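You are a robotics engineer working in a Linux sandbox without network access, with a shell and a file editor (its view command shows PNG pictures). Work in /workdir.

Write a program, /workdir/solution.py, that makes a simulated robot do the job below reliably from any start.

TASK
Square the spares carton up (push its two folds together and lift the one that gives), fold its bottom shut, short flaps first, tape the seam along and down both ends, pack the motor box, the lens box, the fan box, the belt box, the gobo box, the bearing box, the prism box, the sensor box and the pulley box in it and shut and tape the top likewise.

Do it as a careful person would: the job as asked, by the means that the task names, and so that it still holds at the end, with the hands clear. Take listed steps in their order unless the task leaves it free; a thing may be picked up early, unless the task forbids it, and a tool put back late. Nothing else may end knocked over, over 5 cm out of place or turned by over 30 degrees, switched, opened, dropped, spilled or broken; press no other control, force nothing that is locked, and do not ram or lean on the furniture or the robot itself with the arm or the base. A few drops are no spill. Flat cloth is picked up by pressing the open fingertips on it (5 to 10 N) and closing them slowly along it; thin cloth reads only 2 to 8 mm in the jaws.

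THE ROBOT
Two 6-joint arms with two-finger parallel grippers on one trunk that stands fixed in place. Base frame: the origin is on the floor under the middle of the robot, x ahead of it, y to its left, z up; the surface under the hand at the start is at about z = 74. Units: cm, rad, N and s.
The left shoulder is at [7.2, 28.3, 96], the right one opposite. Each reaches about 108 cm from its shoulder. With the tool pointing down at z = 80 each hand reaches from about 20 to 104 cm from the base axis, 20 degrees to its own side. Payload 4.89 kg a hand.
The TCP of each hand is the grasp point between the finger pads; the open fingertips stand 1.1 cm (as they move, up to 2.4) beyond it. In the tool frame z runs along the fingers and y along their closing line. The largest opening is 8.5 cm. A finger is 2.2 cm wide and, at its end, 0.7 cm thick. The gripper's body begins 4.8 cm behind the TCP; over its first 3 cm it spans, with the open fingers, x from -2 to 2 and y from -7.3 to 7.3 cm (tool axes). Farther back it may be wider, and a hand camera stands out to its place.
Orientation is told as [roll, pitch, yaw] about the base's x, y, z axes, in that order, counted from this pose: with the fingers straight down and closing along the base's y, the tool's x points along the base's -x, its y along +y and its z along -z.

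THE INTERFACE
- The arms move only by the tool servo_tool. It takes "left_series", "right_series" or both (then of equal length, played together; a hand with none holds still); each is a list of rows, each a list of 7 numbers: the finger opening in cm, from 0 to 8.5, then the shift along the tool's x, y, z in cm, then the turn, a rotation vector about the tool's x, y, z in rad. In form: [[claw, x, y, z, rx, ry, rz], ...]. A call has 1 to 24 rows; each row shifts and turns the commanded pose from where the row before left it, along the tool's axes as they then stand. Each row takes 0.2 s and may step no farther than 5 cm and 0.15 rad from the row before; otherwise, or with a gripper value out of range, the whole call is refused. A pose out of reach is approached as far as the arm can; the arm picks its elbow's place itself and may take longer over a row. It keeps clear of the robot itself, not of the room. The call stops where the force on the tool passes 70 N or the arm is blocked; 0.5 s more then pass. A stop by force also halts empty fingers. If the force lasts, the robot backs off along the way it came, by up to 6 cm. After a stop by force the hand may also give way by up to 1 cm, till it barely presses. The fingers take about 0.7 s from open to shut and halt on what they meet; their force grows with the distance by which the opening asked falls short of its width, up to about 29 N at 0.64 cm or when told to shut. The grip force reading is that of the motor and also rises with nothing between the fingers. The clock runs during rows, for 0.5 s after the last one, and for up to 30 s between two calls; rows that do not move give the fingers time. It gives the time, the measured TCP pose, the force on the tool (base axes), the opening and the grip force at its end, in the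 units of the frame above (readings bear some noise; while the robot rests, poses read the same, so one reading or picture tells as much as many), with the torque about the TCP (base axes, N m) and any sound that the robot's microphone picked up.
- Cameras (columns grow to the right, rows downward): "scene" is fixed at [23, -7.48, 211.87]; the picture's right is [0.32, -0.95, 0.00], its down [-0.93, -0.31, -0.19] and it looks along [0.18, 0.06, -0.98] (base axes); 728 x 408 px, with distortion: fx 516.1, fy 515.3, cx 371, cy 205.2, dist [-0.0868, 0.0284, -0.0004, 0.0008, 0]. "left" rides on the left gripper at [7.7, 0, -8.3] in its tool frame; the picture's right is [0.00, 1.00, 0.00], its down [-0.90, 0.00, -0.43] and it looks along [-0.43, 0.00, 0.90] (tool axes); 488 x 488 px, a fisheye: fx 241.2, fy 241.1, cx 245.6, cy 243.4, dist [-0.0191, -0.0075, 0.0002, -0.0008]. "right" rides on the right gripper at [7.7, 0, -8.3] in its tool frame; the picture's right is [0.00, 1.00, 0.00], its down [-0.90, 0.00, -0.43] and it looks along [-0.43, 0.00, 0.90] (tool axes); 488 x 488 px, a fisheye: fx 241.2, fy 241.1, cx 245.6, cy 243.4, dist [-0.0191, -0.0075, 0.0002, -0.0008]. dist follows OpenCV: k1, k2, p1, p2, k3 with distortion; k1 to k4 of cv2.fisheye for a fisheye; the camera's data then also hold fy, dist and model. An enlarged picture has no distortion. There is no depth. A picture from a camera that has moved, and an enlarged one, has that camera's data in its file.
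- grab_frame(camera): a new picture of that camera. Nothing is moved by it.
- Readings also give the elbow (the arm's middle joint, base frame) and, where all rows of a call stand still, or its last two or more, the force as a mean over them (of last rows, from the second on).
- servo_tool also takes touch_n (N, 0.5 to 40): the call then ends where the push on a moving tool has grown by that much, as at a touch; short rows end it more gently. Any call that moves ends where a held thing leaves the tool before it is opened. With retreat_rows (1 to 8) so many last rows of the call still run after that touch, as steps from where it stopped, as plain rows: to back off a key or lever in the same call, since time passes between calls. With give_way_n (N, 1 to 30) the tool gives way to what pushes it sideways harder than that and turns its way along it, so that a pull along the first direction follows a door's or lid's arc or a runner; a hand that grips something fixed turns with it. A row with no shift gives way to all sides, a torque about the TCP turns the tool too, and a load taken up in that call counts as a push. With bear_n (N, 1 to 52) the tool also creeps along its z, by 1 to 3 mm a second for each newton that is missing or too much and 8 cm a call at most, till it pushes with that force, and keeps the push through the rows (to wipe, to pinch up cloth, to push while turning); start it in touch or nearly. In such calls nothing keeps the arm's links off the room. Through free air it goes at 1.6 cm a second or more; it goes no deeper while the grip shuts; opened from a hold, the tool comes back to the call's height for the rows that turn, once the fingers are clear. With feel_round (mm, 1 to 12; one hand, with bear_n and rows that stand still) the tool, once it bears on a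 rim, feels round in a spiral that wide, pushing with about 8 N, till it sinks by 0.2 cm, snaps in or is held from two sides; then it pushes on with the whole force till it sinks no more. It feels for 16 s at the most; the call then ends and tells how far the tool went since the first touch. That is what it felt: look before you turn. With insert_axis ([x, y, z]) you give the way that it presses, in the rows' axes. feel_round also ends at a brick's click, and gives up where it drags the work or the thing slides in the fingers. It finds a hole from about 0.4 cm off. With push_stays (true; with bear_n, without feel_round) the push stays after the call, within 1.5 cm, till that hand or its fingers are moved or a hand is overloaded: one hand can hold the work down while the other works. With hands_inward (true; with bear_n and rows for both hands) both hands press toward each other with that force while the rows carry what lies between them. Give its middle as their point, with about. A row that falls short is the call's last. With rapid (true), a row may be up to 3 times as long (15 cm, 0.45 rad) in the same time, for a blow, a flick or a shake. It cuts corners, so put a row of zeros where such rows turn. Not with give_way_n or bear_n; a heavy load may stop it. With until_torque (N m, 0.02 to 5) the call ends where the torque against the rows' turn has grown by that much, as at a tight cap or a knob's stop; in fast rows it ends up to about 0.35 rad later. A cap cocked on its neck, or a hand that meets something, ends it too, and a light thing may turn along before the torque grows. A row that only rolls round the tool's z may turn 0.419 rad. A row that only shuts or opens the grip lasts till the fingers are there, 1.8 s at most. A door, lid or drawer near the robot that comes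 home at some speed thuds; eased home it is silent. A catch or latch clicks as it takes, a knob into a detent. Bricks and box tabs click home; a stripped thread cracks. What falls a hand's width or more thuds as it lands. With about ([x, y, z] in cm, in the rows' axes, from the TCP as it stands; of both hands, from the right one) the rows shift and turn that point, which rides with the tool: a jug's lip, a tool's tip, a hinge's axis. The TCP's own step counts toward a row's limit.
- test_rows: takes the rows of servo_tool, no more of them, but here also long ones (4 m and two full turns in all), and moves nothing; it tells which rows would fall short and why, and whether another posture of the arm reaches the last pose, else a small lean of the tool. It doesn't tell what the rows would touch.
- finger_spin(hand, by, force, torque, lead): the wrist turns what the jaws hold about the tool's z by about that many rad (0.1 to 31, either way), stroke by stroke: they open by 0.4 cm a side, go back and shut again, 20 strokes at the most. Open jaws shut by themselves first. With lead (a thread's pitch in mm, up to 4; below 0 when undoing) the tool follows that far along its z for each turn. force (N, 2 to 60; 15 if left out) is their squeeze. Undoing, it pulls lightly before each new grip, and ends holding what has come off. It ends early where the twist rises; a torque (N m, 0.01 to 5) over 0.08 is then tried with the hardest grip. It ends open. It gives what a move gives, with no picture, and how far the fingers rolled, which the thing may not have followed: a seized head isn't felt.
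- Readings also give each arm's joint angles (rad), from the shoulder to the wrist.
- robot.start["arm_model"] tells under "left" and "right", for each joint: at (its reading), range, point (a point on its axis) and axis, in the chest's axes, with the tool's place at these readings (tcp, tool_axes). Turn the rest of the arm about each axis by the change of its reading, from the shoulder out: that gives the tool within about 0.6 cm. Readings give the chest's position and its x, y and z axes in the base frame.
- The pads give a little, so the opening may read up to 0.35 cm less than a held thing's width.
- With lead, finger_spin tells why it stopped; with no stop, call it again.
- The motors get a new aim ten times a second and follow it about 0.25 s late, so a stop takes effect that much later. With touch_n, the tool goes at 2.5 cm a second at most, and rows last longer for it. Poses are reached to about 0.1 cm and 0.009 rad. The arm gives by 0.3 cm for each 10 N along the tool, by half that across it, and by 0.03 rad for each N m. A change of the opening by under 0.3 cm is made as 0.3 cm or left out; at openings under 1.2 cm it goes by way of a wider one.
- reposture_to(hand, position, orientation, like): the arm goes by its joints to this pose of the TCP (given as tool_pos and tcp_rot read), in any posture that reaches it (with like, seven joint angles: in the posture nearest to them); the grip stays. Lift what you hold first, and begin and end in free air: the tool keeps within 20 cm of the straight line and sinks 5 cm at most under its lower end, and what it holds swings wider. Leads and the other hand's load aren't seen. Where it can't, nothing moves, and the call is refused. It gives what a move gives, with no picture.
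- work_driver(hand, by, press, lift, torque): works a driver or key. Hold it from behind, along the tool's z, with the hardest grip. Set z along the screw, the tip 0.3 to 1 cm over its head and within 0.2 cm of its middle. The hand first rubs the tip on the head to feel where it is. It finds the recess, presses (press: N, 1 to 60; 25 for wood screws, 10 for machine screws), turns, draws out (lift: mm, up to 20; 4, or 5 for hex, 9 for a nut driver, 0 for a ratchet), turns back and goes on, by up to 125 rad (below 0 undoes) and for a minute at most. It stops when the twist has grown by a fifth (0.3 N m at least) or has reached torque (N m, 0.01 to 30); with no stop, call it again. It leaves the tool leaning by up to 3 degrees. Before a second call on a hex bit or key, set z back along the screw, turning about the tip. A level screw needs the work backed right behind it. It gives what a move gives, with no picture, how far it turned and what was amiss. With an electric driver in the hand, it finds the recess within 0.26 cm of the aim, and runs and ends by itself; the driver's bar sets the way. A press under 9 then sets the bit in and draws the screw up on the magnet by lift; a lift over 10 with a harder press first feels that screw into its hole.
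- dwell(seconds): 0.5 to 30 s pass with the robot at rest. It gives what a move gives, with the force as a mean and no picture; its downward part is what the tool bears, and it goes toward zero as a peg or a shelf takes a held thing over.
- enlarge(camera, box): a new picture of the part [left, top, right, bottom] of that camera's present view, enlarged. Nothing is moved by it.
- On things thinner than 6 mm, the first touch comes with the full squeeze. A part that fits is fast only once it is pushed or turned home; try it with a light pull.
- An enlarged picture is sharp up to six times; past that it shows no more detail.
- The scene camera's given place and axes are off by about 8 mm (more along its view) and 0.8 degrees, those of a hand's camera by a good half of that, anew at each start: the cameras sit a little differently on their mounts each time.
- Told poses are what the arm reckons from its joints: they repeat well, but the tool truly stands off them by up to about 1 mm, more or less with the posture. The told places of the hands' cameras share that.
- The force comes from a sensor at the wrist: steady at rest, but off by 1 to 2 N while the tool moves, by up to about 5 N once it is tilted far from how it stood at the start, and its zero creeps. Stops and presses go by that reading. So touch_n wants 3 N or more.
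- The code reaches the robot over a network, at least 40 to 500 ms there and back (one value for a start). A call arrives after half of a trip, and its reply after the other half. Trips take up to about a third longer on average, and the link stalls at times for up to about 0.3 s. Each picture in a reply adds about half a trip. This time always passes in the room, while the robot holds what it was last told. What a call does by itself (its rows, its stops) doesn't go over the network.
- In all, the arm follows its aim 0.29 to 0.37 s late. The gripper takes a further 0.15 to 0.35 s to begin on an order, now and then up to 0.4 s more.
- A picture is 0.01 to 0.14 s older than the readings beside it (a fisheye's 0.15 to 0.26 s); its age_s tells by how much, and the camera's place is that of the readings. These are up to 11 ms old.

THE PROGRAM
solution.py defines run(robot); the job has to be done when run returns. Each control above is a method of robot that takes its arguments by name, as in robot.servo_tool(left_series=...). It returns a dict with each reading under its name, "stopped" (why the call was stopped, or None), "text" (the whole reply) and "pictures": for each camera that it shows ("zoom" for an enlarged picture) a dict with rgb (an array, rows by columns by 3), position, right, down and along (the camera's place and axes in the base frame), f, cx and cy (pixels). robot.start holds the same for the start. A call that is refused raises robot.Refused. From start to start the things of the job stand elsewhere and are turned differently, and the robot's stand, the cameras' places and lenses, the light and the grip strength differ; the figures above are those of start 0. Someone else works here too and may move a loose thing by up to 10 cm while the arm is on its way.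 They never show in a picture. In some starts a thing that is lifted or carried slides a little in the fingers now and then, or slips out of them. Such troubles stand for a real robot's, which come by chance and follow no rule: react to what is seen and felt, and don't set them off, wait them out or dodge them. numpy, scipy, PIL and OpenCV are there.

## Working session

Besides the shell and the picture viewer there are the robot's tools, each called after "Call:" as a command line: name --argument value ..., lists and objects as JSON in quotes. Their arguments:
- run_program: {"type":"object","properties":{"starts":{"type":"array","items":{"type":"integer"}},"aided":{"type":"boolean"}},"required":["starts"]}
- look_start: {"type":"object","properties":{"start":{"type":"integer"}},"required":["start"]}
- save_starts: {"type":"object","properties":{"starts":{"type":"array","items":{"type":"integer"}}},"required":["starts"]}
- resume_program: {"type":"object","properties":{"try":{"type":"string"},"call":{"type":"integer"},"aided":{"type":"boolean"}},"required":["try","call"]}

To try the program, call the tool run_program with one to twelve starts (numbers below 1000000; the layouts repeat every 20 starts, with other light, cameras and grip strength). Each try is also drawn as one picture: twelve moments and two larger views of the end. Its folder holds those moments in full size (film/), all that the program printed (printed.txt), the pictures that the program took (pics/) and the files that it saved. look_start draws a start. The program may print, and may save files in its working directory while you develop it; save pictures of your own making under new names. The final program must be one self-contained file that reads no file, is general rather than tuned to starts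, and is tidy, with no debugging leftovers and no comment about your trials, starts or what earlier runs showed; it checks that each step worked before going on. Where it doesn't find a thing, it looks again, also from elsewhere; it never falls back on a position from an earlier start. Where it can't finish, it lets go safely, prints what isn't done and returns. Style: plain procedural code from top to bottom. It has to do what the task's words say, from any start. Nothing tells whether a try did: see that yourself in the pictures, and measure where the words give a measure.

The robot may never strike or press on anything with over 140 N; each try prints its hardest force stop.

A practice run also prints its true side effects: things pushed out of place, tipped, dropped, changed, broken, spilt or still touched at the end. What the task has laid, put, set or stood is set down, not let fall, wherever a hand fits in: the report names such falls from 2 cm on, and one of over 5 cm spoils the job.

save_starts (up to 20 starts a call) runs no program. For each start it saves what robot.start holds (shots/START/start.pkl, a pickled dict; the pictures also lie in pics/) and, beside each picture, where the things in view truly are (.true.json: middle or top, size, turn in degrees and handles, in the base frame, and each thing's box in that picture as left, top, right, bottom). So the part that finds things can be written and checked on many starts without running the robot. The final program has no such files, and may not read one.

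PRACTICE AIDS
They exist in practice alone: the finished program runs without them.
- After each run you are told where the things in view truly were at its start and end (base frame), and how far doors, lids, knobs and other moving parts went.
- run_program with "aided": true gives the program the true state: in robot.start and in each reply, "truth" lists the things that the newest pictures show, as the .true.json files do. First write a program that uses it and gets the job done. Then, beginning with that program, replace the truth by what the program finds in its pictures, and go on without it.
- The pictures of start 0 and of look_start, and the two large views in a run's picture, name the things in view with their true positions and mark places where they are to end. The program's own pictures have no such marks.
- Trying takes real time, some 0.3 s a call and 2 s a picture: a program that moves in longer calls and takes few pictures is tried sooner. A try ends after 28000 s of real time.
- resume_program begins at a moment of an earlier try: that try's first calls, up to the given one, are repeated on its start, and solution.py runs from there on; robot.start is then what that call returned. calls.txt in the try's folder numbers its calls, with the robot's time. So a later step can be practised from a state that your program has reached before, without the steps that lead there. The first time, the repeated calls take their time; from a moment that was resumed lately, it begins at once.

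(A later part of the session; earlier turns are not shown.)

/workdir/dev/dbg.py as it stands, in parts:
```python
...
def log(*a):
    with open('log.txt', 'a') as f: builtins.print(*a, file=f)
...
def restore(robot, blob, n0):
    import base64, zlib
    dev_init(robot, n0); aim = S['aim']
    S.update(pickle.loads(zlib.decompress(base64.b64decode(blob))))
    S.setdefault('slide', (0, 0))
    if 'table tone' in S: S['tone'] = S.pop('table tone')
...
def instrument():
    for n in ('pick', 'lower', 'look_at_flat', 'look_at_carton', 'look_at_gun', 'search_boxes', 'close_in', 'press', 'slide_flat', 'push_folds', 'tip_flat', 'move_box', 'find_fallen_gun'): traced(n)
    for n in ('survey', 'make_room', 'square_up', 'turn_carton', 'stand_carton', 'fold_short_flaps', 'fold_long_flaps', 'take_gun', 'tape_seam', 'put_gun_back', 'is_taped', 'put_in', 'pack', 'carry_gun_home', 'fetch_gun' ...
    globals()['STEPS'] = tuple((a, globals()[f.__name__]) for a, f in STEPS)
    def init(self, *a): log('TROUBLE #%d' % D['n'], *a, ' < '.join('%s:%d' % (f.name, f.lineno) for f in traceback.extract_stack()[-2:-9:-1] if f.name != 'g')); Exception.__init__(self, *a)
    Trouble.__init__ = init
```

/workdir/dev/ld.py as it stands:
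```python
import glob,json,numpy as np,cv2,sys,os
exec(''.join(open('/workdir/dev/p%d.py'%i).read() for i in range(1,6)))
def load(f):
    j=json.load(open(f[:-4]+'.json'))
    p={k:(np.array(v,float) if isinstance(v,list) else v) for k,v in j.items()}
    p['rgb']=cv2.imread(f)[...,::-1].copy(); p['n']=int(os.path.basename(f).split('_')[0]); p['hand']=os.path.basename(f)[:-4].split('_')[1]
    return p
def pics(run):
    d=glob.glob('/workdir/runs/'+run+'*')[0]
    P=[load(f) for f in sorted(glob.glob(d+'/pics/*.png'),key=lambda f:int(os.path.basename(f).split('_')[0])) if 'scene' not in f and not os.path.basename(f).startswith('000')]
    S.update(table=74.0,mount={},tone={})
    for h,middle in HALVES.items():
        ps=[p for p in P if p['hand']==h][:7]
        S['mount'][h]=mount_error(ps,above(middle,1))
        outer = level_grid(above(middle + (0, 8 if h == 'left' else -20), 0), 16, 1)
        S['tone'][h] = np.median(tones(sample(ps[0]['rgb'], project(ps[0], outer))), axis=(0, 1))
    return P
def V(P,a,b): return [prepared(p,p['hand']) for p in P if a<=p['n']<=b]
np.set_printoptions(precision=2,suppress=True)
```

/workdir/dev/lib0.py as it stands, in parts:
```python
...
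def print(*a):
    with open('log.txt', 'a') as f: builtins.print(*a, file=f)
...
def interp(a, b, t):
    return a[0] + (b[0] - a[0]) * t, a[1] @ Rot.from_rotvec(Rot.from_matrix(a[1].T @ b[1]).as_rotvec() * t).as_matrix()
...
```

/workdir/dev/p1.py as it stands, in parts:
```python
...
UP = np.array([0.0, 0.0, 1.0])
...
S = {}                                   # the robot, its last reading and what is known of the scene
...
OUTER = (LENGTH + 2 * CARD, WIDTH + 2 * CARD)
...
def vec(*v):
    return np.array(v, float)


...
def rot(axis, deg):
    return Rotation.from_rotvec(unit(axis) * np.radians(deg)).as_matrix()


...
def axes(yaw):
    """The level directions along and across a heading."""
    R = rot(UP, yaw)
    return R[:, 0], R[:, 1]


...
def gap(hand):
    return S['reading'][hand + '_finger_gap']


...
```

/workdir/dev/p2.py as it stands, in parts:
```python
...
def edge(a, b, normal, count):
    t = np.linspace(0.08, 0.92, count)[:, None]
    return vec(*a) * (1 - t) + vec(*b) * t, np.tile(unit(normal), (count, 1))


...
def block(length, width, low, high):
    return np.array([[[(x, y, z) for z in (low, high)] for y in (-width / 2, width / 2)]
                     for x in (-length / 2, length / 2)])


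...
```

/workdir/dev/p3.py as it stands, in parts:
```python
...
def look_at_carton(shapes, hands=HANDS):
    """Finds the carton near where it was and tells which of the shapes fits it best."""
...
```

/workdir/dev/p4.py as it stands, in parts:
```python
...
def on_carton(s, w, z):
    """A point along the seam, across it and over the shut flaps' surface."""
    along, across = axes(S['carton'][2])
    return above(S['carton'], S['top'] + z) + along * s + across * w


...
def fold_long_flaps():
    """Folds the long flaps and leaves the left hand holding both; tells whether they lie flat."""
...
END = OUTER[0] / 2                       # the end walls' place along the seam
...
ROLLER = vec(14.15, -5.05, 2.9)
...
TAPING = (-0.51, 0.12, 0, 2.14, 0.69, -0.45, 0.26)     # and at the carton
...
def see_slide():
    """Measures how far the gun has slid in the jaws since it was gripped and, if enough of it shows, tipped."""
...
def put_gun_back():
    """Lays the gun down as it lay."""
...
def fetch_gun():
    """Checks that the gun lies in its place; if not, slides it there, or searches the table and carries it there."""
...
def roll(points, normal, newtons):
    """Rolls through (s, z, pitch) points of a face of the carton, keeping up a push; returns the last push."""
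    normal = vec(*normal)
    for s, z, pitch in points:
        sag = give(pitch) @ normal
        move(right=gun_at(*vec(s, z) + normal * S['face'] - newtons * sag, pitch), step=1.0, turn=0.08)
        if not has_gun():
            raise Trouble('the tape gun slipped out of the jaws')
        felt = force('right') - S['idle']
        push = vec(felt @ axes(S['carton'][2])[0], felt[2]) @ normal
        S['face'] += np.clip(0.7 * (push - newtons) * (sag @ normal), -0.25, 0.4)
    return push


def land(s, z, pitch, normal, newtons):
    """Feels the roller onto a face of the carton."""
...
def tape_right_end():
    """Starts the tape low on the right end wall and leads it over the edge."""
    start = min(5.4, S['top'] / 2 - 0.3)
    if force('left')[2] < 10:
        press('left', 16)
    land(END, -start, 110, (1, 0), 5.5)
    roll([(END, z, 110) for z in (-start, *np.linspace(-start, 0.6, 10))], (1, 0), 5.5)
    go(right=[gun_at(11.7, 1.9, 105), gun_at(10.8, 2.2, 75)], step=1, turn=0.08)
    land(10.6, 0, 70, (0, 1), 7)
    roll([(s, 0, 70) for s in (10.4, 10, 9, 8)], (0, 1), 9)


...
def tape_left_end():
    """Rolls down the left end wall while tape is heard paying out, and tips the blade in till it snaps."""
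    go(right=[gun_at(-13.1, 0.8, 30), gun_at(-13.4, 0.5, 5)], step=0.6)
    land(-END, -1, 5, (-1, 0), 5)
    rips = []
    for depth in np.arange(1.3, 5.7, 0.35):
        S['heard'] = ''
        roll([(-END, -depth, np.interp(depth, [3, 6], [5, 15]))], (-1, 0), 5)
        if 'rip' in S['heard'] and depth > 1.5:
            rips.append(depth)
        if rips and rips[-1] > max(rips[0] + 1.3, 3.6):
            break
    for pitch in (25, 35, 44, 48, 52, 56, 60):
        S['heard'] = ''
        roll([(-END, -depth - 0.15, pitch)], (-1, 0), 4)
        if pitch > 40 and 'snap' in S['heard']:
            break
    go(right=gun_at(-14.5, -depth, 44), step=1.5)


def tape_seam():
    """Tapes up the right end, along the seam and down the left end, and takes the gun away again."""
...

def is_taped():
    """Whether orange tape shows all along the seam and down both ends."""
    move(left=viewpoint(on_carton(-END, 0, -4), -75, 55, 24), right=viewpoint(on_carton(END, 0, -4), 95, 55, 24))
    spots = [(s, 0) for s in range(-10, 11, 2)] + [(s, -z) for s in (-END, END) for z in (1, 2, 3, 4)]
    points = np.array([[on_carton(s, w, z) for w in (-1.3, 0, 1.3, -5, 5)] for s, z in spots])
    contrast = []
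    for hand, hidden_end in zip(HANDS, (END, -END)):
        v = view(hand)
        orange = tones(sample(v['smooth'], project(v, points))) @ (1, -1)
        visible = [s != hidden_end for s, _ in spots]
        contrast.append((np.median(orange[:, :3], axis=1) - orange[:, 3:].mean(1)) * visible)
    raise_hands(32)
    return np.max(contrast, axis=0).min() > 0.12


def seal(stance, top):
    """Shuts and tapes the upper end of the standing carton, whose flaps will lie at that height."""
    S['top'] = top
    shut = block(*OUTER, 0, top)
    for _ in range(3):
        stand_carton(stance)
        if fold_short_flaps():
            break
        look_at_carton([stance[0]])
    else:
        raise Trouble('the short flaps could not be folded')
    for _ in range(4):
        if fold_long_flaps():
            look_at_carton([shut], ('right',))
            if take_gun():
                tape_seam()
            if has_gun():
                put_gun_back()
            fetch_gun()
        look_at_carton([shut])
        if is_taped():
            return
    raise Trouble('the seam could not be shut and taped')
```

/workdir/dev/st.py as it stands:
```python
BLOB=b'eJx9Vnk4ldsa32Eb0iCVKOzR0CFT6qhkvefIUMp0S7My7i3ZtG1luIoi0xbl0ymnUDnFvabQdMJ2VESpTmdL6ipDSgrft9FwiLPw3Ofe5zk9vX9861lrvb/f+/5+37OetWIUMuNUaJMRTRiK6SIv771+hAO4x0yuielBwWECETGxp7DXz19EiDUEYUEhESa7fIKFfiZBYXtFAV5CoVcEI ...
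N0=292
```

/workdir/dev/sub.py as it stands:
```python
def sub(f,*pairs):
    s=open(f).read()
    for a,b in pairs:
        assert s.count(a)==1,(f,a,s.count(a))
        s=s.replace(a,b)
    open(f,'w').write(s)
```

Call:
resume_program --try "103_start306" --call 292 --aided true

```text
start 306: the program ran to its end; ended at 546 s after 35 calls; force stops 0; side effects: sp carton back bottom is still touched; sp carton front bottom is still touched; sp gun is still touched; picture: runs/108_start306/film.png
truly, at the start (base frame, cm): spares carton middle [53.3, -23.9, 74.2], turned -100.0 degrees; motor box middle [69.0, 19.9, 75.8], turned 62.0 degrees; spares carton inside top [49.1, -23.1, 81.8], turned -100.0 degrees; lens box middle [71.2, -7.1, 75.6], turned -11.0 degrees; fan box middle [37.2, 12.9, 75.2], turned -106.0 degrees; belt box middle [47.3, -5.1, 75.1], turned -113.0 degrees; gobo box middle [42.8, 5.1, 75.0], turned -110.0 degrees; bearing box middle [51.2, 11.5, 75.4], turned -1.0 degrees; prism box middle [73.2, 5.0, 75.5], turned -143.0 degrees; sensor box middle [62.7, 9.2, 75.0], turned -107.0 degrees; pulley box middle [55.3, -6.6, 75.3], turned -88.0 degrees; spares carton back wall middle [50.6, -38.6, 75.1], turned to 178.0 degrees (shut 90.0, open 0.0); spares carton left wall middle [53.9, -20.4, 74.8], turned to 2.0 degrees (shut 90.0, open 0.0); spares carton front top flap middle [61.7, -25.4, 74.2], turned to 0.0 degrees (shut 90.0, open 0.0); spares carton left top flap middle [62.0, -21.9, 74.8], turned to 0.0 degrees (shut 90.0, open 0.0); spares carton back top flap middle [59.1, -40.2, 75.1], turned to 0.0 degrees (shut 90.0, open 0.0)
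truly, at the end (base frame, cm): spares carton middle [44.7, -19.4, 86.4], turned -55.0 degrees; motor box middle [69.0, 19.9, 75.8], turned 62.0 degrees; spares carton inside top [51.0, -15.0, 90.6], turned -55.0 degrees; lens box middle [68.5, 28.5, 75.6], turned -55.0 degrees; fan box middle [38.5, 14.8, 75.2], turned -55.0 degrees; belt box middle [52.7, 22.7, 75.1], turned -145.0 degrees; gobo box middle [44.9, 20.1, 75.0], turned -55.0 degrees; bearing box middle [51.3, 14.8, 75.4], turned 35.0 degrees; prism box middle [61.2, 23.5, 75.5], turned -145.0 degrees; sensor box middle [61.6, 14.7, 75.0], turned -144.0 degrees; pulley box middle [38.5, 25.4, 75.3], turned -54.0 degrees; spares carton left bottom flap middle [46.8, -9.2, 90.8], turned to 90.0 degrees (shut 90.0, open 0.0); spares carton left wall middle [44.7, -6.0, 86.4], turned to 88.3 degrees (shut 90.0, open 0.0); red tape gun middle [65.0, -36.2, 97.4], turned 123.0 degrees; spares carton front bottom flap middle [47.8, -17.2, 91.2], turned to 90.3 degrees (shut 90.0, open 0.0); spares carton back bottom flap middle [54.4, -13.1, 91.2], turned to 90.3 degrees (shut 90.0, open 0.0)
truly, parts that move: spares carton back wall turns from 90 (shut) to 0 (open) degrees: 178 at the start, 178 to 178 on the way, 178 at the end; spares carton left wall turns from 90 (shut) to 0 (open) degrees: 2 at the start, 2 to 88.3 on the way, 88.3 at the end; spares carton front top flap turns from 90 (shut) to 0 (open) degrees: 0 at the start, 0 to 0 on the way, 0 at the end; spares carton left top flap turns from 90 (shut) to 0 (open) degrees: 0 at the start, 0 to 0 on the way, 0 at the end; spares carton back top flap turns from 90 (shut) to 0 (open) degrees: 0 at the start, 0 to 0 on the way, 0 at the end; spares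 carton left bottom flap turns from 90 (shut) to 0 (open) degrees: 90 at the start, 90 to 90 on the way, 90 at the end; spares carton front bottom flap turns from 90 (shut) to 0 (open) degrees: 90.3 at the start, 90.3 to 90.3 on the way, 90.3 at the end; spares carton back bottom flap turns from 90 (shut) to 0 (open) degrees: 90.3 at the start, 90.3 to 90.3 on the way, 90.3 at the end
```

```bash
cd /workdir/dev; cut -c1-520 /workdir/runs/108_start306/log.txt
```

```text
   slide #293 0.13 2.6 true 0.17 2.4
   slide #296 0.18 3.0 true 0.19 2.5
    landed pitch 132.0 roller s 12.90 z -4.60 w -0.53 2.24 ['11.3,-4.1@135:0.5/1.9', '11.3,-4.1@135:-0.3/1.6', '11.3,-4.1@135:2.5/1.4', '11.3,-4.1@135:4.7/1.2r']
    -4.1 pitch 131.6 roller s 12.86 z -4.67 w -0.48 2.24 ['11.3,-4.1@135:3.8/1.1']
    -4.1 pitch 130.9 roller s 12.81 z -4.73 w -0.46 2.28 ['11.3,-4.1@135:5.7/1.0']
    -4.1 pitch 130.2 roller s 12.91 z -4.90 w -0.43 2.28 ['11.3,-4.1@135:6.0/0.9']
    -4.1 pitch 129.6 roller s 12.91 z -5.14 w -0.37 2.28 ['11.3,-4.1@135:5.8/0.9']
    -3.7 pitch 129.9 roller s 12.87 z -4.77 w -0.37 2.32 ['11.3,-3.7@135:3.3/0.7']
    -3.4 pitch 129.9 roller s 12.73 z -4.47 w -0.39 2.32 ['11.3,-3.4@135:5.0/0.7']
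    -3 pitch 129.2 roller s 12.82 z -4.33 w -0.48 2.32 ['11.3,-3.0@135:4.0/0.6']
    -2.5 pitch 128.4 roller s 12.92 z -3.90 w -0.44 2.36 ['11.3,-2.5@135:4.0/0.6r']
    -2 pitch 128.9 roller s 12.78 z -3.30 w -0.30 2.36 ['11.3,-2.0@135:3.8/0.5']
    -1.5 pitch 128.1 roller s 12.83 z -3.06 w -0.47 2.4 ['11.3,-1.5@135:3.8/0.4']
    -1 pitch 127.7 roller s 12.89 z -2.66 w -0.55 2.4 ['11.3,-1.0@135:3.8/0.3']
    -0.5 pitch 127.4 roller s 12.79 z -2.22 w -0.46 2.4 ['11.3,-0.5@135:4.3/0.2']
```

```bash
cd /workdir/dev; cat > lf.py <<'E'
from ld import *
S['table']=74.0
out=[]
for s in range(20):
    T={}
    for f in glob.glob('/workdir/shots/%d/pics/*.true.json'%s):
        j=json.load(open(f)); j=j if isinstance(j,list) else j.get('things',j)
        for t in j: T[t['name']]=t
    L=T.get('carton leaflet')
    if not L: print(s,'none'); continue
    if s==0: print(L)
    c=vec(*L['centre']); n=axes(L['yaw']+90)[0]; t=axes(L['yaw'])[0]
    S['carton']=vec(50.3,-15,-55); S['top']=10.2; S['slide']=(0,0)
    res=[]
    for pitch in (110,130):
        R = rot(UP, -55) @ rot((0, 1, 0), pitch) @ rot((1, 0, 0), 90); r=on_carton(END+2.8,0,-4.5)
        pts=[r+R@(vec(4,.85,2.9)+5.4*axes(a)[0]+UP*z-ROLLER) for a in range(0,360,15) for z in (-2.9,2.9)]+[r+R@(vec(-15.3,-1.6,z)-ROLLER) for z in (1.4,4.4)]
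        pts=np.array(pts); d=(c-pts)@n+(pts[:,2]-c[2])*float(sys.argv[1]); side=np.abs((pts-c)@t)-L['size'][0]/2
        res.append(np.hypot(np.maximum(d,0),np.maximum(side,0)).min())
    print(s,L['centre'],L['yaw'],L['size'],np.array(res),pts[:,2].min()-74)
E
python3 lf.py 0.45
```

```text
{'name': 'carton leaflet', 'centre': [88.9, -15.0, 87.3], 'size': [42.0, 19.3, 26.5], 'yaw': -90.0, 'tilt': 0, 'foot_top_z': [74.0, 100.5], 'box': [-17, 258, 147, 449]}
0 [88.9, -15.0, 87.3] -90.0 [42.0, 19.3, 26.5] [18.97 16.27] 4.303452830811622
1 none
2 none
3 none
4 none
5 none
6 none
7 [81.7, -8.0, 87.3] -86.0 [42.0, 19.3, 26.5] [14.57 12.73] 4.303452830811622
8 none
9 none
10 [80.7, -21.0, 87.3] -94.0 [42.0, 19.3, 26.5] [9.7  6.84] 4.303452830811622
11 none
12 none
13 [86.0, -25.9, 87.3] -102.0 [42.0, 19.3, 26.5] [13.6  10.55] 4.303452830811622
14 [78.5, -21.6, 87.3] -93.0 [42.0, 19.3, 26.5] [7.81 4.97] 4.303452830811622
15 [86.5, -21.1, 87.3] -91.0 [42.0, 19.3, 26.5] [16.31 13.53] 4.303452830811622
16 [81.9, -23.7, 87.3] -88.0 [42.0, 19.3, 26.5] [12.39  9.68] 4.303452830811622
17 none
18 [83.1, -10.7, 87.3] -85.0 [42.0, 19.3, 26.5] [15.46 13.24] 4.303452830811622
19 none
```

```bash
cd /workdir/dev; python3 - <<'E'
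from sub import sub
sub('p4.py',
('''    """Rolls through (s, z, pitch) points of a face of the carton, keeping up a push; returns the last push."""
''','''    """Rolls through (s, z, pitch) points of a face of the carton and returns the last push.

    The push is kept up as far as it does not pry the jaws open."""
'''),
("""        S['face'] += np.clip(0.7 * (push - newtons) * (sag @ normal), -0.25, 0.4)
""","""        S['face'] += np.clip(0.7 * (push - newtons) * (sag @ normal), -0.25 * (gap('right') < 2.34), 0.4)
"""),
('''    """Starts the tape low on the right end wall and leads it over the edge."""
    start = min(5.4, S['top'] / 2 - 0.3)
''','''    """Presses the tape onto the right end wall till it is heard to take, and leads it up over the edge."""
'''),
("""    land(END, -start, 110, (1, 0), 5.5)
    roll([(END, z, 110) for z in (-start, *np.linspace(-start, 0.6, 10))], (1, 0), 5.5)
""","""    S['heard'] = ''
    land(END, -4.5, 125, (1, 0), 6.5)
    for z in (-4.5, -4.5, -4.0, -4.3, -3.6, -3.9):
        if 'rip' not in S['heard']:
            roll([(END, z, 132)], (1, 0), 7)
    roll([(END, z, np.interp(z, [-3.5, -1.5], [125, 110])) for z in np.linspace(-3.9, 0.6, 8)], (1, 0), 5.5)
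"""),
('''def is_taped():
    """Whether orange tape shows all along the seam and down both ends."""''',
'''def is_taped(leg):
    """Whether orange tape shows all along the seam and that far down both ends."""'''),
("for z in (1, 2, 3, 4)]","for z in np.linspace(1, leg, 5)]"),
("""    for _ in range(4):
        if fold_long_flaps():""","""    for leg in (5, 5, 3.6, 3.6):
        if fold_long_flaps():"""),
("if is_taped():","if is_taped(leg):"),
)
E
cat > t2.py <<'E'
def run(robot):
    restore(robot,BLOB,N0); instrument()
    try:
        see_slide(); globals()['_tw']=turn_wrist
        globals()['turn_wrist']=lambda a,b: a==TAPING and _tw(a,b)
        tape_seam(); put_gun_back(); fetch_gun(); look_at_carton([block(*OUTER,0,S['top'])]); is_taped(5)
    except Exception: log(traceback.format_exc())
E
./mk.sh p1.py p2.py p3.py p4.py p5.py dbg.py st.py t2.py
```

```text
(no output)
```

Call:
resume_program --try "103_start306" --call 292 --aided true

```text
start 306: the program ran to its end; ended at 675 s after 115 calls; force stops 0; side effects: none; picture: runs/109_start306/film.png
truly, at the start (base frame, cm): spares carton middle [53.3, -23.9, 74.2], turned -100.0 degrees; motor box middle [69.0, 19.9, 75.8], turned 62.0 degrees; spares carton inside top [49.1, -23.1, 81.8], turned -100.0 degrees; lens box middle [71.2, -7.1, 75.6], turned -11.0 degrees; fan box middle [37.2, 12.9, 75.2], turned -106.0 degrees; belt box middle [47.3, -5.1, 75.1], turned -113.0 degrees; gobo box middle [42.8, 5.1, 75.0], turned -110.0 degrees; bearing box middle [51.2, 11.5, 75.4], turned -1.0 degrees; prism box middle [73.2, 5.0, 75.5], turned -143.0 degrees; sensor box middle [62.7, 9.2, 75.0], turned -107.0 degrees; pulley box middle [55.3, -6.6, 75.3], turned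 -88.0 degrees; spares carton back wall middle [50.6, -38.6, 75.1], turned to 178.0 degrees (shut 90.0, open 0.0); spares carton left wall middle [53.9, -20.4, 74.8], turned to 2.0 degrees (shut 90.0, open 0.0); spares carton front top flap middle [61.7, -25.4, 74.2], turned to 0.0 degrees (shut 90.0, open 0.0); spares carton left top flap middle [62.0, -21.9, 74.8], turned to 0.0 degrees (shut 90.0, open 0.0); spares carton back top flap middle [59.1, -40.2, 75.1], turned to 0.0 degrees (shut 90.0, open 0.0)
truly, at the end (base frame, cm): spares carton middle [44.4, -19.7, 86.4], turned -55.0 degrees; motor box middle [69.0, 19.9, 75.8], turned 62.0 degrees; spares carton inside top [50.6, -15.3, 90.6], turned -55.0 degrees; lens box middle [68.5, 28.5, 75.6], turned -55.0 degrees; fan box middle [38.5, 14.8, 75.2], turned -55.0 degrees; belt box middle [52.7, 22.7, 75.1], turned -145.0 degrees; prism box middle [61.2, 23.5, 75.5], turned -145.0 degrees; sensor box middle [61.6, 14.7, 75.0], turned -144.0 degrees; pulley box middle [38.5, 25.4, 75.3], turned -54.0 degrees; spares carton right bottom flap middle [55.1, -21.5, 90.8], turned to 90.0 degrees (shut 90.0, open 0.0); spares carton left bottom flap middle [46.5, -9.5, 90.8], turned to 90.0 degrees (shut 90.0, open 0.0); spares carton right wall middle [57.2, -24.6, 86.4], turned to 88.3 degrees (shut 90.0, open 0.0); spares carton left wall middle [44.4, -6.3, 86.4], turned to 88.3 degrees (shut 90.0, open 0.0); spares carton front bottom flap middle [47.5, -17.5, 91.2], turned to 90.3 degrees (shut 90.0, open 0.0); spares carton back bottom flap middle [54.1, -13.4, 91.2], turned to 90.3 degrees (shut 90.0, open 0.0); spares carton back wall middle [57.2, -11.2, 86.4], turned to 91.7 degrees (shut 90.0, open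 0.0)
truly, parts that move: spares carton back wall turns from 90 (shut) to 0 (open) degrees: 178 at the start, 91.7 to 178 on the way, 91.7 at the end; spares carton left wall turns from 90 (shut) to 0 (open) degrees: 2 at the start, 2 to 88.3 on the way, 88.3 at the end; spares carton front top flap turns from 90 (shut) to 0 (open) degrees: 0 at the start, 0 to 0 on the way, 0 at the end; spares carton left top flap turns from 90 (shut) to 0 (open) degrees: 0 at the start, 0 to 0 on the way, 0 at the end; spares carton back top flap turns from 90 (shut) to 0 (open) degrees: 0 at the start, 0 to 0 on the way, 0 at the end; spares carton left bottom flap turns from 90 (shut) to 0 (open) degrees: 90 at the start, 90 to 90 on the way, 90 at the end; spares carton front bottom flap turns from 90 (shut) to 0 (open) degrees: 90.3 at the start, 90.2 to 90.3 on the way, 90.3 at the end; spares carton back bottom flap turns from 90 (shut) to 0 (open) degrees: 90.3 at the start, 90.3 to 90.3 on the way, 90.3 at the end
```

```bash
cd /workdir/dev; cut -c1-520 /workdir/runs/109_start306/log.txt | head -8; python3 tl.py 109
```

```text
   slide #293 0.13 2.6 true 0.17 2.4
   slide #296 0.16 2.6 true 0.16 3.1
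     roll #310 2.24 11.3,-4.5@125:1.0/1.9 11.3,-4.5@125:1.9/1.6 11.3,-4.5@125:4.8/1.4 11.3,-4.5@132:4.7/1.3r 11.3,-3.9@125:3.9/1.1 11.3,-3.3@123:4.1/1.0 11.3,-2.6@118:4.3/1.0 11.3,-2.0@113:3.6/0.8r 11.3,-1.3@110:4.8/0.8 11.3,-0.7@110:5.2/0.7 11.3,-0.0@110:4.6/0.7 11.3,0.6@110:3.4/0.5r
   slide #314 0.40 5.2 true 0.41 5.3
     roll #325 2.2 10.6,0.0@70:0.8/1.9 10.6,0.0@70:1.2/1.6 10.6,0.0@70:1.1/1.3 10.6,0.0@70:0.3/1.0 10.6,0.0@70:8.2/0.9 10.4,0.0@70:8.5/0.9 10.0,0.0@70:8.8/0.9 9.0,0.0@70:7.1/0.9r 8.0,0.0@70:8.2/0.8
#326 servo t560 L [47.4 -8.9 99.1] [-0.2  0.5 -0.9] 7.04 R [ 53.5 -18.6 111.5] [ 4.8 -2.6  1.5] 2.2 stopped in row 3 (left hand): the held thing left the tool;  
     roll #335 2.2 6.5,0.0@66:10.8/0.9r 4.5,0.0@66:9.8/0.9r 2.0,0.0@66:9.2/0.9r -0.5,0.0@66:9.0/0.9r -3.0,0.0@66:9.1/0.9r -5.5,0.0@66:9.1/0.9r -8.0,0.0@66:8.5/0.9r -9.5,0.0@66:8.3/0.9r
     roll #337 2.2 -10.0,0.0@50:5.9/0.9 -10.0,0.0@30:4.8/0.9
109_start306 17.45 6.0 6.0 | 0.6r
```

```bash
cd /workdir/dev; sed -i 's/@110:/@1\\d\\d:/' tl.py; ./mk.sh p1.py p2.py p3.py p4.py p5.py dbg.py tf.py
```

```text
(no output)
```

Call:
run_program --starts '[306,130,214,127,132,210]' --aided true

```text
start 306: the program ran to its end; ended at 1515 s after 913 calls; force stops 0; side effects: none; picture: runs/110_start306/film.png
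truly, at the start (base frame, cm): spares carton middle [53.3, -23.9, 74.2], turned -100.0 degrees; motor box middle [69.0, 19.9, 75.8], turned 62.0 degrees; spares carton inside top [49.1, -23.1, 81.8], turned -100.0 degrees; lens box middle [71.2, -7.1, 75.6], turned -11.0 degrees; fan box middle [37.2, 12.9, 75.2], turned -106.0 degrees; belt box middle [47.3, -5.1, 75.1], turned -113.0 degrees; gobo box middle [42.8, 5.1, 75.0], turned -110.0 degrees; bearing box middle [51.2, 11.5, 75.4], turned -1.0 degrees; prism box middle [73.2, 5.0, 75.5], turned -143.0 degrees; sensor box middle [62.7, 9.2, 75.0], turned -107.0 degrees; pulley box middle [55.3, -6.6, 75.3], turned -88.0 degrees; spares carton back wall middle [50.6, -38.6, 75.1], turned to 178.0 degrees (shut 90.0, open 0.0); spares carton left wall middle [53.9, -20.4, 74.8], turned to 2.0 degrees (shut 90.0, open 0.0); spares carton front top flap middle [61.7, -25.4, 74.2], turned to 0.0 degrees (shut 90.0, open 0.0); spares carton left top flap middle [62.0, -21.9, 74.8], turned to 0.0 degrees (shut 90.0, open 0.0); spares carton back top flap middle [59.1, -40.2, 75.1], turned to 0.0 degrees (shut 90.0, open 0.0)
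truly, at the end (base frame, cm): spares carton middle [56.5, -10.6, 79.0], turned -56.0 degrees; spares carton left top flap middle [46.2, -8.9, 83.4], turned to 90.0 degrees (shut 90.0, open 0.0); spares carton right top flap middle [54.2, -21.2, 83.4], turned to 90.0 degrees (shut 90.0, open 0.0); spares carton left wall middle [43.9, -5.8, 79.0], turned to 88.2 degrees (shut 90.0, open 0.0); spares carton right wall middle [56.5, -24.3, 79.0], turned to 88.2 degrees (shut 90.0, open 0.0); spares carton back top flap middle [47.1, -17.4, 83.8], turned to 90.3 degrees (shut 90.0, open 0.0); spares carton front top flap middle [53.3, -12.7, 83.8], turned to 90.3 degrees (shut 90.0, open 0.0); spares carton back wall middle [44.0, -19.5, 79.0], turned to 91.8 degrees (shut 90.0, open 0.0); carton leaflet middle [89.1, -31.6, 87.3], turned -85.0 degrees; red tape gun middle [63.5, -66.0, 76.9], turned 18.0 degrees
truly, parts that move: spares carton back wall turns from 90 (shut) to 0 (open) degrees: 178 at the start, 71.8 to 178 on the way, 91.8 at the end; spares carton left wall turns from 90 (shut) to 0 (open) degrees: 2 at the start, 2 to 108.2 on the way, 88.2 at the end; spares carton front top flap turns from 90 (shut) to 0 (open) degrees: 0 at the start, 0 to 90.3 on the way, 90.3 at the end; spares carton left top flap turns from 90 (shut) to 0 (open) degrees: 0 at the start, 0 to 90.9 on the way, 90 at the end; spares carton back top flap turns from 90 (shut) to 0 (open) degrees: 0 at the start, 0 to 90.4 on the way, 90.3 at the end; spares carton left bottom flap turns from 90 (shut) to 0 (open) degrees: 0 at the start, 0 to 91.8 on the way, 89.7 at the end; spares carton front bottom flap turns from 90 (shut) to 0 (open) degrees: 0 at the start, 0 to 90.4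 on the way, 90 at the end; spares carton back bottom flap turns from 90 (shut) to 0 (open) degrees: 0 at the start, 0 to 90.3 on the way, 90 at the end
The taping was broken off because a move was stopped: the right hand fell short.
The carton is packed, and taped at the bottom and the top.

start 130: the program ran to its end; ended at 1232 s after 727 calls; force stops 0; side effects: none; picture: runs/110_start130/film.png
truly, at the start (base frame, cm): spares carton middle [54.9, -19.9, 74.2], turned -104.0 degrees; motor box middle [41.2, -1.5, 75.8], turned -105.0 degrees; spares carton inside top [50.8, -18.9, 81.8], turned -104.0 degrees; lens box middle [56.5, 5.6, 75.6], turned -43.0 degrees; fan box middle [50.0, -2.8, 75.2], turned 107.0 degrees; belt box middle [38.0, 8.0, 75.1], turned -134.0 degrees; gobo box middle [64.3, 4.9, 75.0], turned 73.0 degrees; bearing box middle [38.5, 19.1, 75.4], turned 85.0 degrees; prism box middle [48.6, 16.5, 75.5], turned -125.0 degrees; sensor box middle [47.9, 24.6, 75.0], turned 70.0 degrees; pulley box middle [61.6, 21.0, 75.3], turned -163.0 degrees; carton leaflet middle [80.7, -21.0, 87.3], turned -94.0 degrees; spares carton back top flap middle [59.7, -36.5, 75.1], turned to 0.0 degrees (shut 90.0, open 0.0); spares carton front top flap middle [63.3, -21.9, 74.2], turned to 0.0 degrees (shut 90.0, open 0.0); spares carton left top flap middle [63.7, -18.4, 74.8], turned to 0.0 degrees (shut 90.0, open 0.0); spares carton back wall middle [51.3, -34.4, 75.1], turned to 178.0 degrees (shut 90.0, open 0.0)
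truly, at the end (base frame, cm): spares carton middle [56.6, -10.6, 79.0], turned -56.0 degrees; spares carton right top flap middle [54.4, -21.1, 83.4], turned to 90.0 degrees (shut 90.0, open 0.0); spares carton left top flap middle [46.2, -8.9, 83.4], turned to 90.0 degrees (shut 90.0, open 0.0); spares carton right wall middle [56.6, -24.3, 79.0], turned to 88.9 degrees (shut 90.0, open 0.0); spares carton left wall middle [44.0, -5.8, 79.0], turned to 88.9 degrees (shut 90.0, open 0.0); spares carton back top flap middle [47.2, -17.3, 83.8], turned to 90.3 degrees (shut 90.0, open 0.0); spares carton front top flap middle [53.4, -12.7, 83.8], turned to 90.3 degrees (shut 90.0, open 0.0); spares carton back wall middle [44.0, -19.4, 79.0], turned to 91.1 degrees (shut 90.0, open 0.0); carton leaflet middle [80.7, -21.0, 87.3], turned -94.0 degrees; red tape gun middle [53.0, -55.3, 76.9], turned 19.0 degrees
truly, parts that move: spares carton back top flap turns from 90 (shut) to 0 (open) degrees: 0 at the start, 0 to 90.4 on the way, 90.3 at the end; spares carton front top flap turns from 90 (shut) to 0 (open) degrees: 0 at the start, 0 to 90.3 on the way, 90.3 at the end; spares carton left top flap turns from 90 (shut) to 0 (open) degrees: 0 at the start, 0 to 91.2 on the way, 90 at the end; spares carton back wall turns from 90 (shut) to 0 (open) degrees: 178 at the start, 70.4 to 178 on the way, 91.1 at the end; spares carton left wall turns from 90 (shut) to 0 (open) degrees: 2 at the start, 2 to 109.6 on the way, 88.9 at the end; spares carton left bottom flap turns from 90 (shut) to 0 (open) degrees: 0 at the start, 0 to 92.2 on the way, 89.7 at the end; spares carton front bottom flap turns from 90 (shut) to 0 (open) degrees: 0 at the start, 0 to 90.5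 on the way, 90 at the end; spares carton right wall turns from 90 (shut) to 0 (open) degrees: 2 at the start, 2 to 90.2 on the way, 88.9 at the end
The carton is packed, and taped at the bottom and the top.

start 214: the program ran to its end; ended at 1264 s after 648 calls; force stops 1, the hardest at 79 N; side effects: none; picture: runs/110_start214/film.png
truly, at the start (base frame, cm): spares carton middle [34.2, -1.6, 74.2], turned -97.0 degrees; motor box middle [63.8, 4.6, 75.8], turned -98.0 degrees; spares carton inside top [30.0, -1.1, 81.8], turned -97.0 degrees; lens box middle [56.7, 13.3, 75.6], turned -47.0 degrees; fan box middle [39.8, 28.6, 75.2], turned 118.0 degrees; belt box middle [66.0, 22.9, 75.1], turned 58.0 degrees; gobo box middle [68.3, 11.5, 75.0], turned -175.0 degrees; bearing box middle [42.5, 17.2, 75.4], turned -32.0 degrees; prism box middle [39.8, 36.8, 75.5], turned 65.0 degrees; sensor box middle [30.1, 18.5, 75.0], turned -79.0 degrees; pulley box middle [57.4, 2.9, 75.3], turned 17.0 degrees; spares carton back top flap middle [41.1, -17.5, 75.1], turned to 0.0 degrees (shut 90.0, open 0.0); carton leaflet middle [78.5, -21.6, 87.3], turned -93.0 degrees; spares carton front top flap middle [42.8, -2.6, 74.2], turned to 0.0 degrees (shut 90.0, open 0.0); spares carton back wall middle [32.5, -16.5, 75.1], turned to 178.0 degrees (shut 90.0, open 0.0); spares carton left top flap middle [42.8, 0.9, 74.8], turned to 0.0 degrees (shut 90.0, open 0.0)
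truly, at the end (base frame, cm): spares carton middle [31.5, -46.3, 74.2], turned -69.0 degrees; motor box middle [49.9, 21.1, 75.8], turned -55.0 degrees; lens box middle [56.7, 15.8, 75.6], turned -55.0 degrees; fan box middle [39.8, 28.6, 75.2], turned 118.0 degrees; belt box middle [66.0, 22.9, 75.1], turned 58.0 degrees; gobo box middle [57.1, 24.5, 75.0], turned -146.0 degrees; bearing box middle [42.5, 17.2, 75.4], turned -32.0 degrees; prism box middle [39.8, 36.8, 75.5], turned 65.0 degrees; sensor box middle [30.1, 18.5, 75.0], turned -79.0 degrees; pulley box middle [51.0, 30.2, 75.3], turned 35.0 degrees; spares carton back top flap middle [39.1, -42.6, 88.5], turned to 16.1 degrees (shut 90.0, open 0.0); spares carton back wall middle [31.2, -45.7, 89.5], turned to 87.6 degrees (shut 90.0, open 0.0); spares carton right top flap middle [43.1, -53.3, 81.8], turned to 1.2 degrees (shut 90.0, open 0.0); spares carton right wall middle [35.4, -56.4, 81.9], turned to 92.4 degrees (shut 90.0, open 0.0); spares carton back bottom flap middle [24.3, -48.4, 86.8], turned to 46.2 degrees (shut 90.0, open 0.0); spares carton left top flap middle [34.9, -32.6, 81.9], turned to -0.1 degrees (shut 90.0, open 0.0)
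truly, parts that move: spares carton back top flap turns from 90 (shut) to 0 (open) degrees: 0 at the start, 0 to 35.6 on the way, 16.1 at the end; spares carton front top flap turns from 90 (shut) to 0 (open) degrees: 0 at the start, -5.3 to 4.3 on the way, 3.5 at the end; spares carton back wall turns from 90 (shut) to 0 (open) degrees: 178 at the start, 70.2 to 178 on the way, 87.6 at the end; spares carton left top flap turns from 90 (shut) to 0 (open) degrees: 0 at the start, -0.8 to 0 on the way, -0.1 at the end; spares carton right top flap turns from 90 (shut) to 0 (open) degrees: -0 at the start, -1.5 to 1.5 on the way, 1.2 at the end; spares carton left wall turns from 90 (shut) to 0 (open) degrees: 2 at the start, 2 to 109.8 on the way, 89 at the end; spares carton left bottom flap turns from 90 (shut) to 0 (open) degrees: 0 at the start, 0 to 92.8 on the way, 88.7 at the end; spares carton front bottom flap turns from 90 (shut) to 0 (open) degrees: 0 at the start, -56 to 90.5 on the way, -13.2 at the end
The tape gun slipped and is not back in its place.
Stopped because the carton was not found as it should stand. Not done: shutting and taping the bottom, turning the carton upright, packing the boxes, shutting and taping the top.

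start 127: the program ran to its end; ended at 1220 s after 732 calls; force stops 0; side effects: none; picture: runs/110_start127/film.png
truly, at the start (base frame, cm): spares carton middle [40.5, -7.0, 74.2], turned -79.0 degrees; motor box middle [50.4, 11.2, 75.8], turned 31.0 degrees; spares carton inside top [36.4, -7.8, 81.8], turned -79.0 degrees; lens box middle [59.6, 32.7, 75.6], turned 45.0 degrees; fan box middle [33.6, 31.2, 75.2], turned -156.0 degrees; belt box middle [62.7, 2.6, 75.1], turned 71.0 degrees; gobo box middle [67.2, 21.8, 75.0], turned 51.0 degrees; bearing box middle [29.7, 16.8, 75.4], turned -19.0 degrees; prism box middle [36.6, 14.3, 75.5], turned 58.0 degrees; sensor box middle [48.2, 21.6, 75.0], turned 116.0 degrees; pulley box middle [51.8, 28.3, 75.3], turned 40.0 degrees; spares carton back top flap middle [51.8, -20.1, 75.1], turned to 0.0 degrees (shut 90.0, open 0.0); spares carton front top flap middle [49.0, -5.4, 74.2], turned to 0.0 degrees (shut 90.0, open 0.0); spares carton left top flap middle [48.0, -2.0, 74.8], turned to 0.0 degrees (shut 90.0, open 0.0); spares carton right top flap middle [52.1, -23.6, 74.4], turned to -0.0 degrees (shut 90.0, open 0.0); spares carton back wall middle [43.3, -21.7, 75.1], turned to 178.0 degrees (shut 90.0, open 0.0)
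truly, at the end (base frame, cm): spares carton middle [56.3, -6.5, 79.0], turned -56.0 degrees; spares carton right top flap middle [54.1, -17.3, 83.4], turned to 89.9 degrees (shut 90.0, open 0.0); spares carton left top flap middle [46.1, -4.9, 83.4], turned to 89.9 degrees (shut 90.0, open 0.0); spares carton right wall middle [56.4, -20.3, 79.0], turned to 87.5 degrees (shut 90.0, open 0.0); spares carton left wall middle [43.9, -1.8, 79.0], turned to 87.5 degrees (shut 90.0, open 0.0); spares carton back top flap middle [47.1, -13.5, 83.8], turned to 90.2 degrees (shut 90.0, open 0.0); spares carton front top flap middle [53.2, -8.6, 83.8], turned to 90.2 degrees (shut 90.0, open 0.0); red tape gun middle [49.8, -43.6, 76.9], turned 28.0 degrees; spares carton back wall middle [44.0, -15.6, 79.0], turned to 92.5 degrees (shut 90.0, open 0.0); carton leaflet middle [81.7, -8.0, 87.3], turned -86.0 degrees
truly, parts that move: spares carton back top flap turns from 90 (shut) to 0 (open) degrees: 0 at the start, 0 to 90.4 on the way, 90.2 at the end; spares carton front top flap turns from 90 (shut) to 0 (open) degrees: 0 at the start, 0 to 90.2 on the way, 90.2 at the end; spares carton left top flap turns from 90 (shut) to 0 (open) degrees: 0 at the start, 0 to 91.2 on the way, 89.9 at the end; spares carton right top flap turns from 90 (shut) to 0 (open) degrees: -0 at the start, -0 to 90.5 on the way, 89.9 at the end; spares carton back wall turns from 90 (shut) to 0 (open) degrees: 178 at the start, 69.7 to 178 on the way, 92.5 at the end; spares carton left wall turns from 90 (shut) to 0 (open) degrees: 2 at the start, 2 to 110.3 on the way, 87.5 at the end; spares carton right wall turns from 90 (shut) to 0 (open) degrees: 2 at the start, 2 to 110.3 on the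 way, 87.5 at the end; spares carton left bottom flap turns from 90 (shut) to 0 (open) degrees: 0 at the start, 0 to 92 on the way, 89.7 at the end
The carton is packed, and taped at the bottom and the top.

start 132: the program ran to its end; ended at 1447 s after 735 calls; force stops 0; side effects: none; picture: runs/110_start132/film.png
truly, at the start (base frame, cm): spares carton middle [46.0, -19.5, 74.2], turned -90.0 degrees; motor box middle [73.1, 5.6, 75.8], turned 128.0 degrees; spares carton inside top [41.8, -19.5, 81.8], turned -90.0 degrees; lens box middle [52.8, -1.6, 75.6], turned -79.0 degrees; fan box middle [47.3, 10.0, 75.2], turned 33.0 degrees; belt box middle [65.6, 8.6, 75.1], turned -13.0 degrees; gobo box middle [58.6, 6.6, 75.0], turned -166.0 degrees; bearing box middle [73.2, 19.6, 75.4], turned -28.0 degrees; prism box middle [57.6, 20.1, 75.5], turned 23.0 degrees; sensor box middle [39.0, 3.4, 75.0], turned -43.0 degrees; pulley box middle [37.6, -3.7, 75.3], turned 112.0 degrees; carton leaflet middle [85.2, -23.9, 87.3], turned -91.0 degrees; spares carton back top flap middle [54.6, -34.5, 75.1], turned to 0.0 degrees (shut 90.0, open 0.0); spares carton front top flap middle [54.6, -19.5, 74.2], turned to 0.0 degrees (shut 90.0, open 0.0); spares carton back wall middle [46.0, -34.5, 75.1], turned to 178.0 degrees (shut 90.0, open 0.0); spares carton left top flap middle [54.2, -16.0, 74.8], turned to 0.0 degrees (shut 90.0, open 0.0)
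truly, at the end (base frame, cm): spares carton middle [56.4, -10.6, 79.0], turned -56.0 degrees; spares carton right top flap middle [54.2, -21.2, 83.4], turned to 90.0 degrees (shut 90.0, open 0.0); spares carton left top flap middle [46.1, -8.9, 83.4], turned to 90.0 degrees (shut 90.0, open 0.0); spares carton left wall middle [43.8, -5.8, 79.0], turned to 88.3 degrees (shut 90.0, open 0.0); spares carton right wall middle [56.4, -24.3, 79.0], turned to 88.3 degrees (shut 90.0, open 0.0); spares carton back top flap middle [47.0, -17.4, 83.8], turned to 90.3 degrees (shut 90.0, open 0.0); spares carton front top flap middle [53.2, -12.7, 83.8], turned to 90.3 degrees (shut 90.0, open 0.0); spares carton back wall middle [43.9, -19.6, 79.0], turned to 91.7 degrees (shut 90.0, open 0.0); red tape gun middle [51.7, -54.0, 76.9], turned 31.0 degrees; carton leaflet middle [85.2, -23.9, 87.3], turned -91.0 degrees
truly, parts that move: spares carton back top flap turns from 90 (shut) to 0 (open) degrees: 0 at the start, 0 to 90.4 on the way, 90.3 at the end; spares carton front top flap turns from 90 (shut) to 0 (open) degrees: 0 at the start, 0 to 90.3 on the way, 90.3 at the end; spares carton back wall turns from 90 (shut) to 0 (open) degrees: 178 at the start, 69.5 to 178 on the way, 91.7 at the end; spares carton left top flap turns from 90 (shut) to 0 (open) degrees: 0 at the start, 0 to 91.3 on the way, 90 at the end; spares carton left wall turns from 90 (shut) to 0 (open) degrees: 2 at the start, 2 to 110.5 on the way, 88.3 at the end; spares carton left bottom flap turns from 90 (shut) to 0 (open) degrees: 0 at the start, 0 to 92.8 on the way, 89.7 at the end; spares carton right wall turns from 90 (shut) to 0 (open) degrees: 2 at the start, 2 to 90.3 on the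 way, 88.3 at the end; spares carton back bottom flap turns from 90 (shut) to 0 (open) degrees: 0 at the start, 0 to 90.3 on the way, 89.8 at the end
The carton is packed, and taped at the bottom and the top.

start 210: the program ran to its end; ended at 1147 s after 718 calls; force stops 0; side effects: none; picture: runs/110_start210/film.png
truly, at the start (base frame, cm): spares carton middle [54.9, -19.9, 74.2], turned -104.0 degrees; motor box middle [41.2, -1.5, 75.8], turned -105.0 degrees; spares carton inside top [50.8, -18.9, 81.8], turned -104.0 degrees; lens box middle [56.5, 5.6, 75.6], turned -43.0 degrees; fan box middle [50.0, -2.8, 75.2], turned 107.0 degrees; belt box middle [38.0, 8.0, 75.1], turned -134.0 degrees; gobo box middle [64.3, 4.9, 75.0], turned 73.0 degrees; bearing box middle [38.5, 19.1, 75.4], turned 85.0 degrees; prism box middle [48.6, 16.5, 75.5], turned -125.0 degrees; sensor box middle [47.9, 24.6, 75.0], turned 70.0 degrees; pulley box middle [61.6, 21.0, 75.3], turned -163.0 degrees; carton leaflet middle [80.7, -21.0, 87.3], turned -94.0 degrees; spares carton back top flap middle [59.7, -36.5, 75.1], turned to 0.0 degrees (shut 90.0, open 0.0); spares carton front top flap middle [63.3, -21.9, 74.2], turned to 0.0 degrees (shut 90.0, open 0.0); spares carton left top flap middle [63.7, -18.4, 74.8], turned to 0.0 degrees (shut 90.0, open 0.0); spares carton back wall middle [51.3, -34.4, 75.1], turned to 178.0 degrees (shut 90.0, open 0.0)
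truly, at the end (base frame, cm): spares carton middle [56.5, -10.5, 79.0], turned -56.0 degrees; spares carton right top flap middle [54.3, -21.2, 83.4], turned to 90.0 degrees (shut 90.0, open 0.0); spares carton left top flap middle [46.2, -8.9, 83.4], turned to 90.0 degrees (shut 90.0, open 0.0); spares carton right wall middle [56.5, -24.3, 79.0], turned to 88.4 degrees (shut 90.0, open 0.0); spares carton left wall middle [44.0, -5.8, 79.0], turned to 88.4 degrees (shut 90.0, open 0.0); spares carton back top flap middle [47.2, -17.3, 83.8], turned to 90.3 degrees (shut 90.0, open 0.0); spares carton front top flap middle [53.3, -12.7, 83.8], turned to 90.3 degrees (shut 90.0, open 0.0); spares carton back wall middle [44.0, -19.5, 79.0], turned to 91.6 degrees (shut 90.0, open 0.0); carton leaflet middle [80.7, -21.0, 87.3], turned -94.0 degrees; red tape gun middle [52.8, -55.6, 76.9], turned 19.0 degrees
truly, parts that move: spares carton back top flap turns from 90 (shut) to 0 (open) degrees: 0 at the start, 0 to 90.4 on the way, 90.3 at the end; spares carton front top flap turns from 90 (shut) to 0 (open) degrees: 0 at the start, 0 to 90.3 on the way, 90.3 at the end; spares carton left top flap turns from 90 (shut) to 0 (open) degrees: 0 at the start, 0 to 91.2 on the way, 90 at the end; spares carton back wall turns from 90 (shut) to 0 (open) degrees: 178 at the start, 70 to 178 on the way, 91.6 at the end; spares carton left wall turns from 90 (shut) to 0 (open) degrees: 2 at the start, 2 to 110 on the way, 88.4 at the end; spares carton left bottom flap turns from 90 (shut) to 0 (open) degrees: 0 at the start, 0 to 91.8 on the way, 89.7 at the end; spares carton front bottom flap turns from 90 (shut) to 0 (open) degrees: 0 at the start, 0 to 90.4 on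 the way, 90 at the end; spares carton right wall turns from 90 (shut) to 0 (open) degrees: 2 at the start, 2 to 90 on the way, 88.4 at the end
The carton is packed, and taped at the bottom and the top.
```

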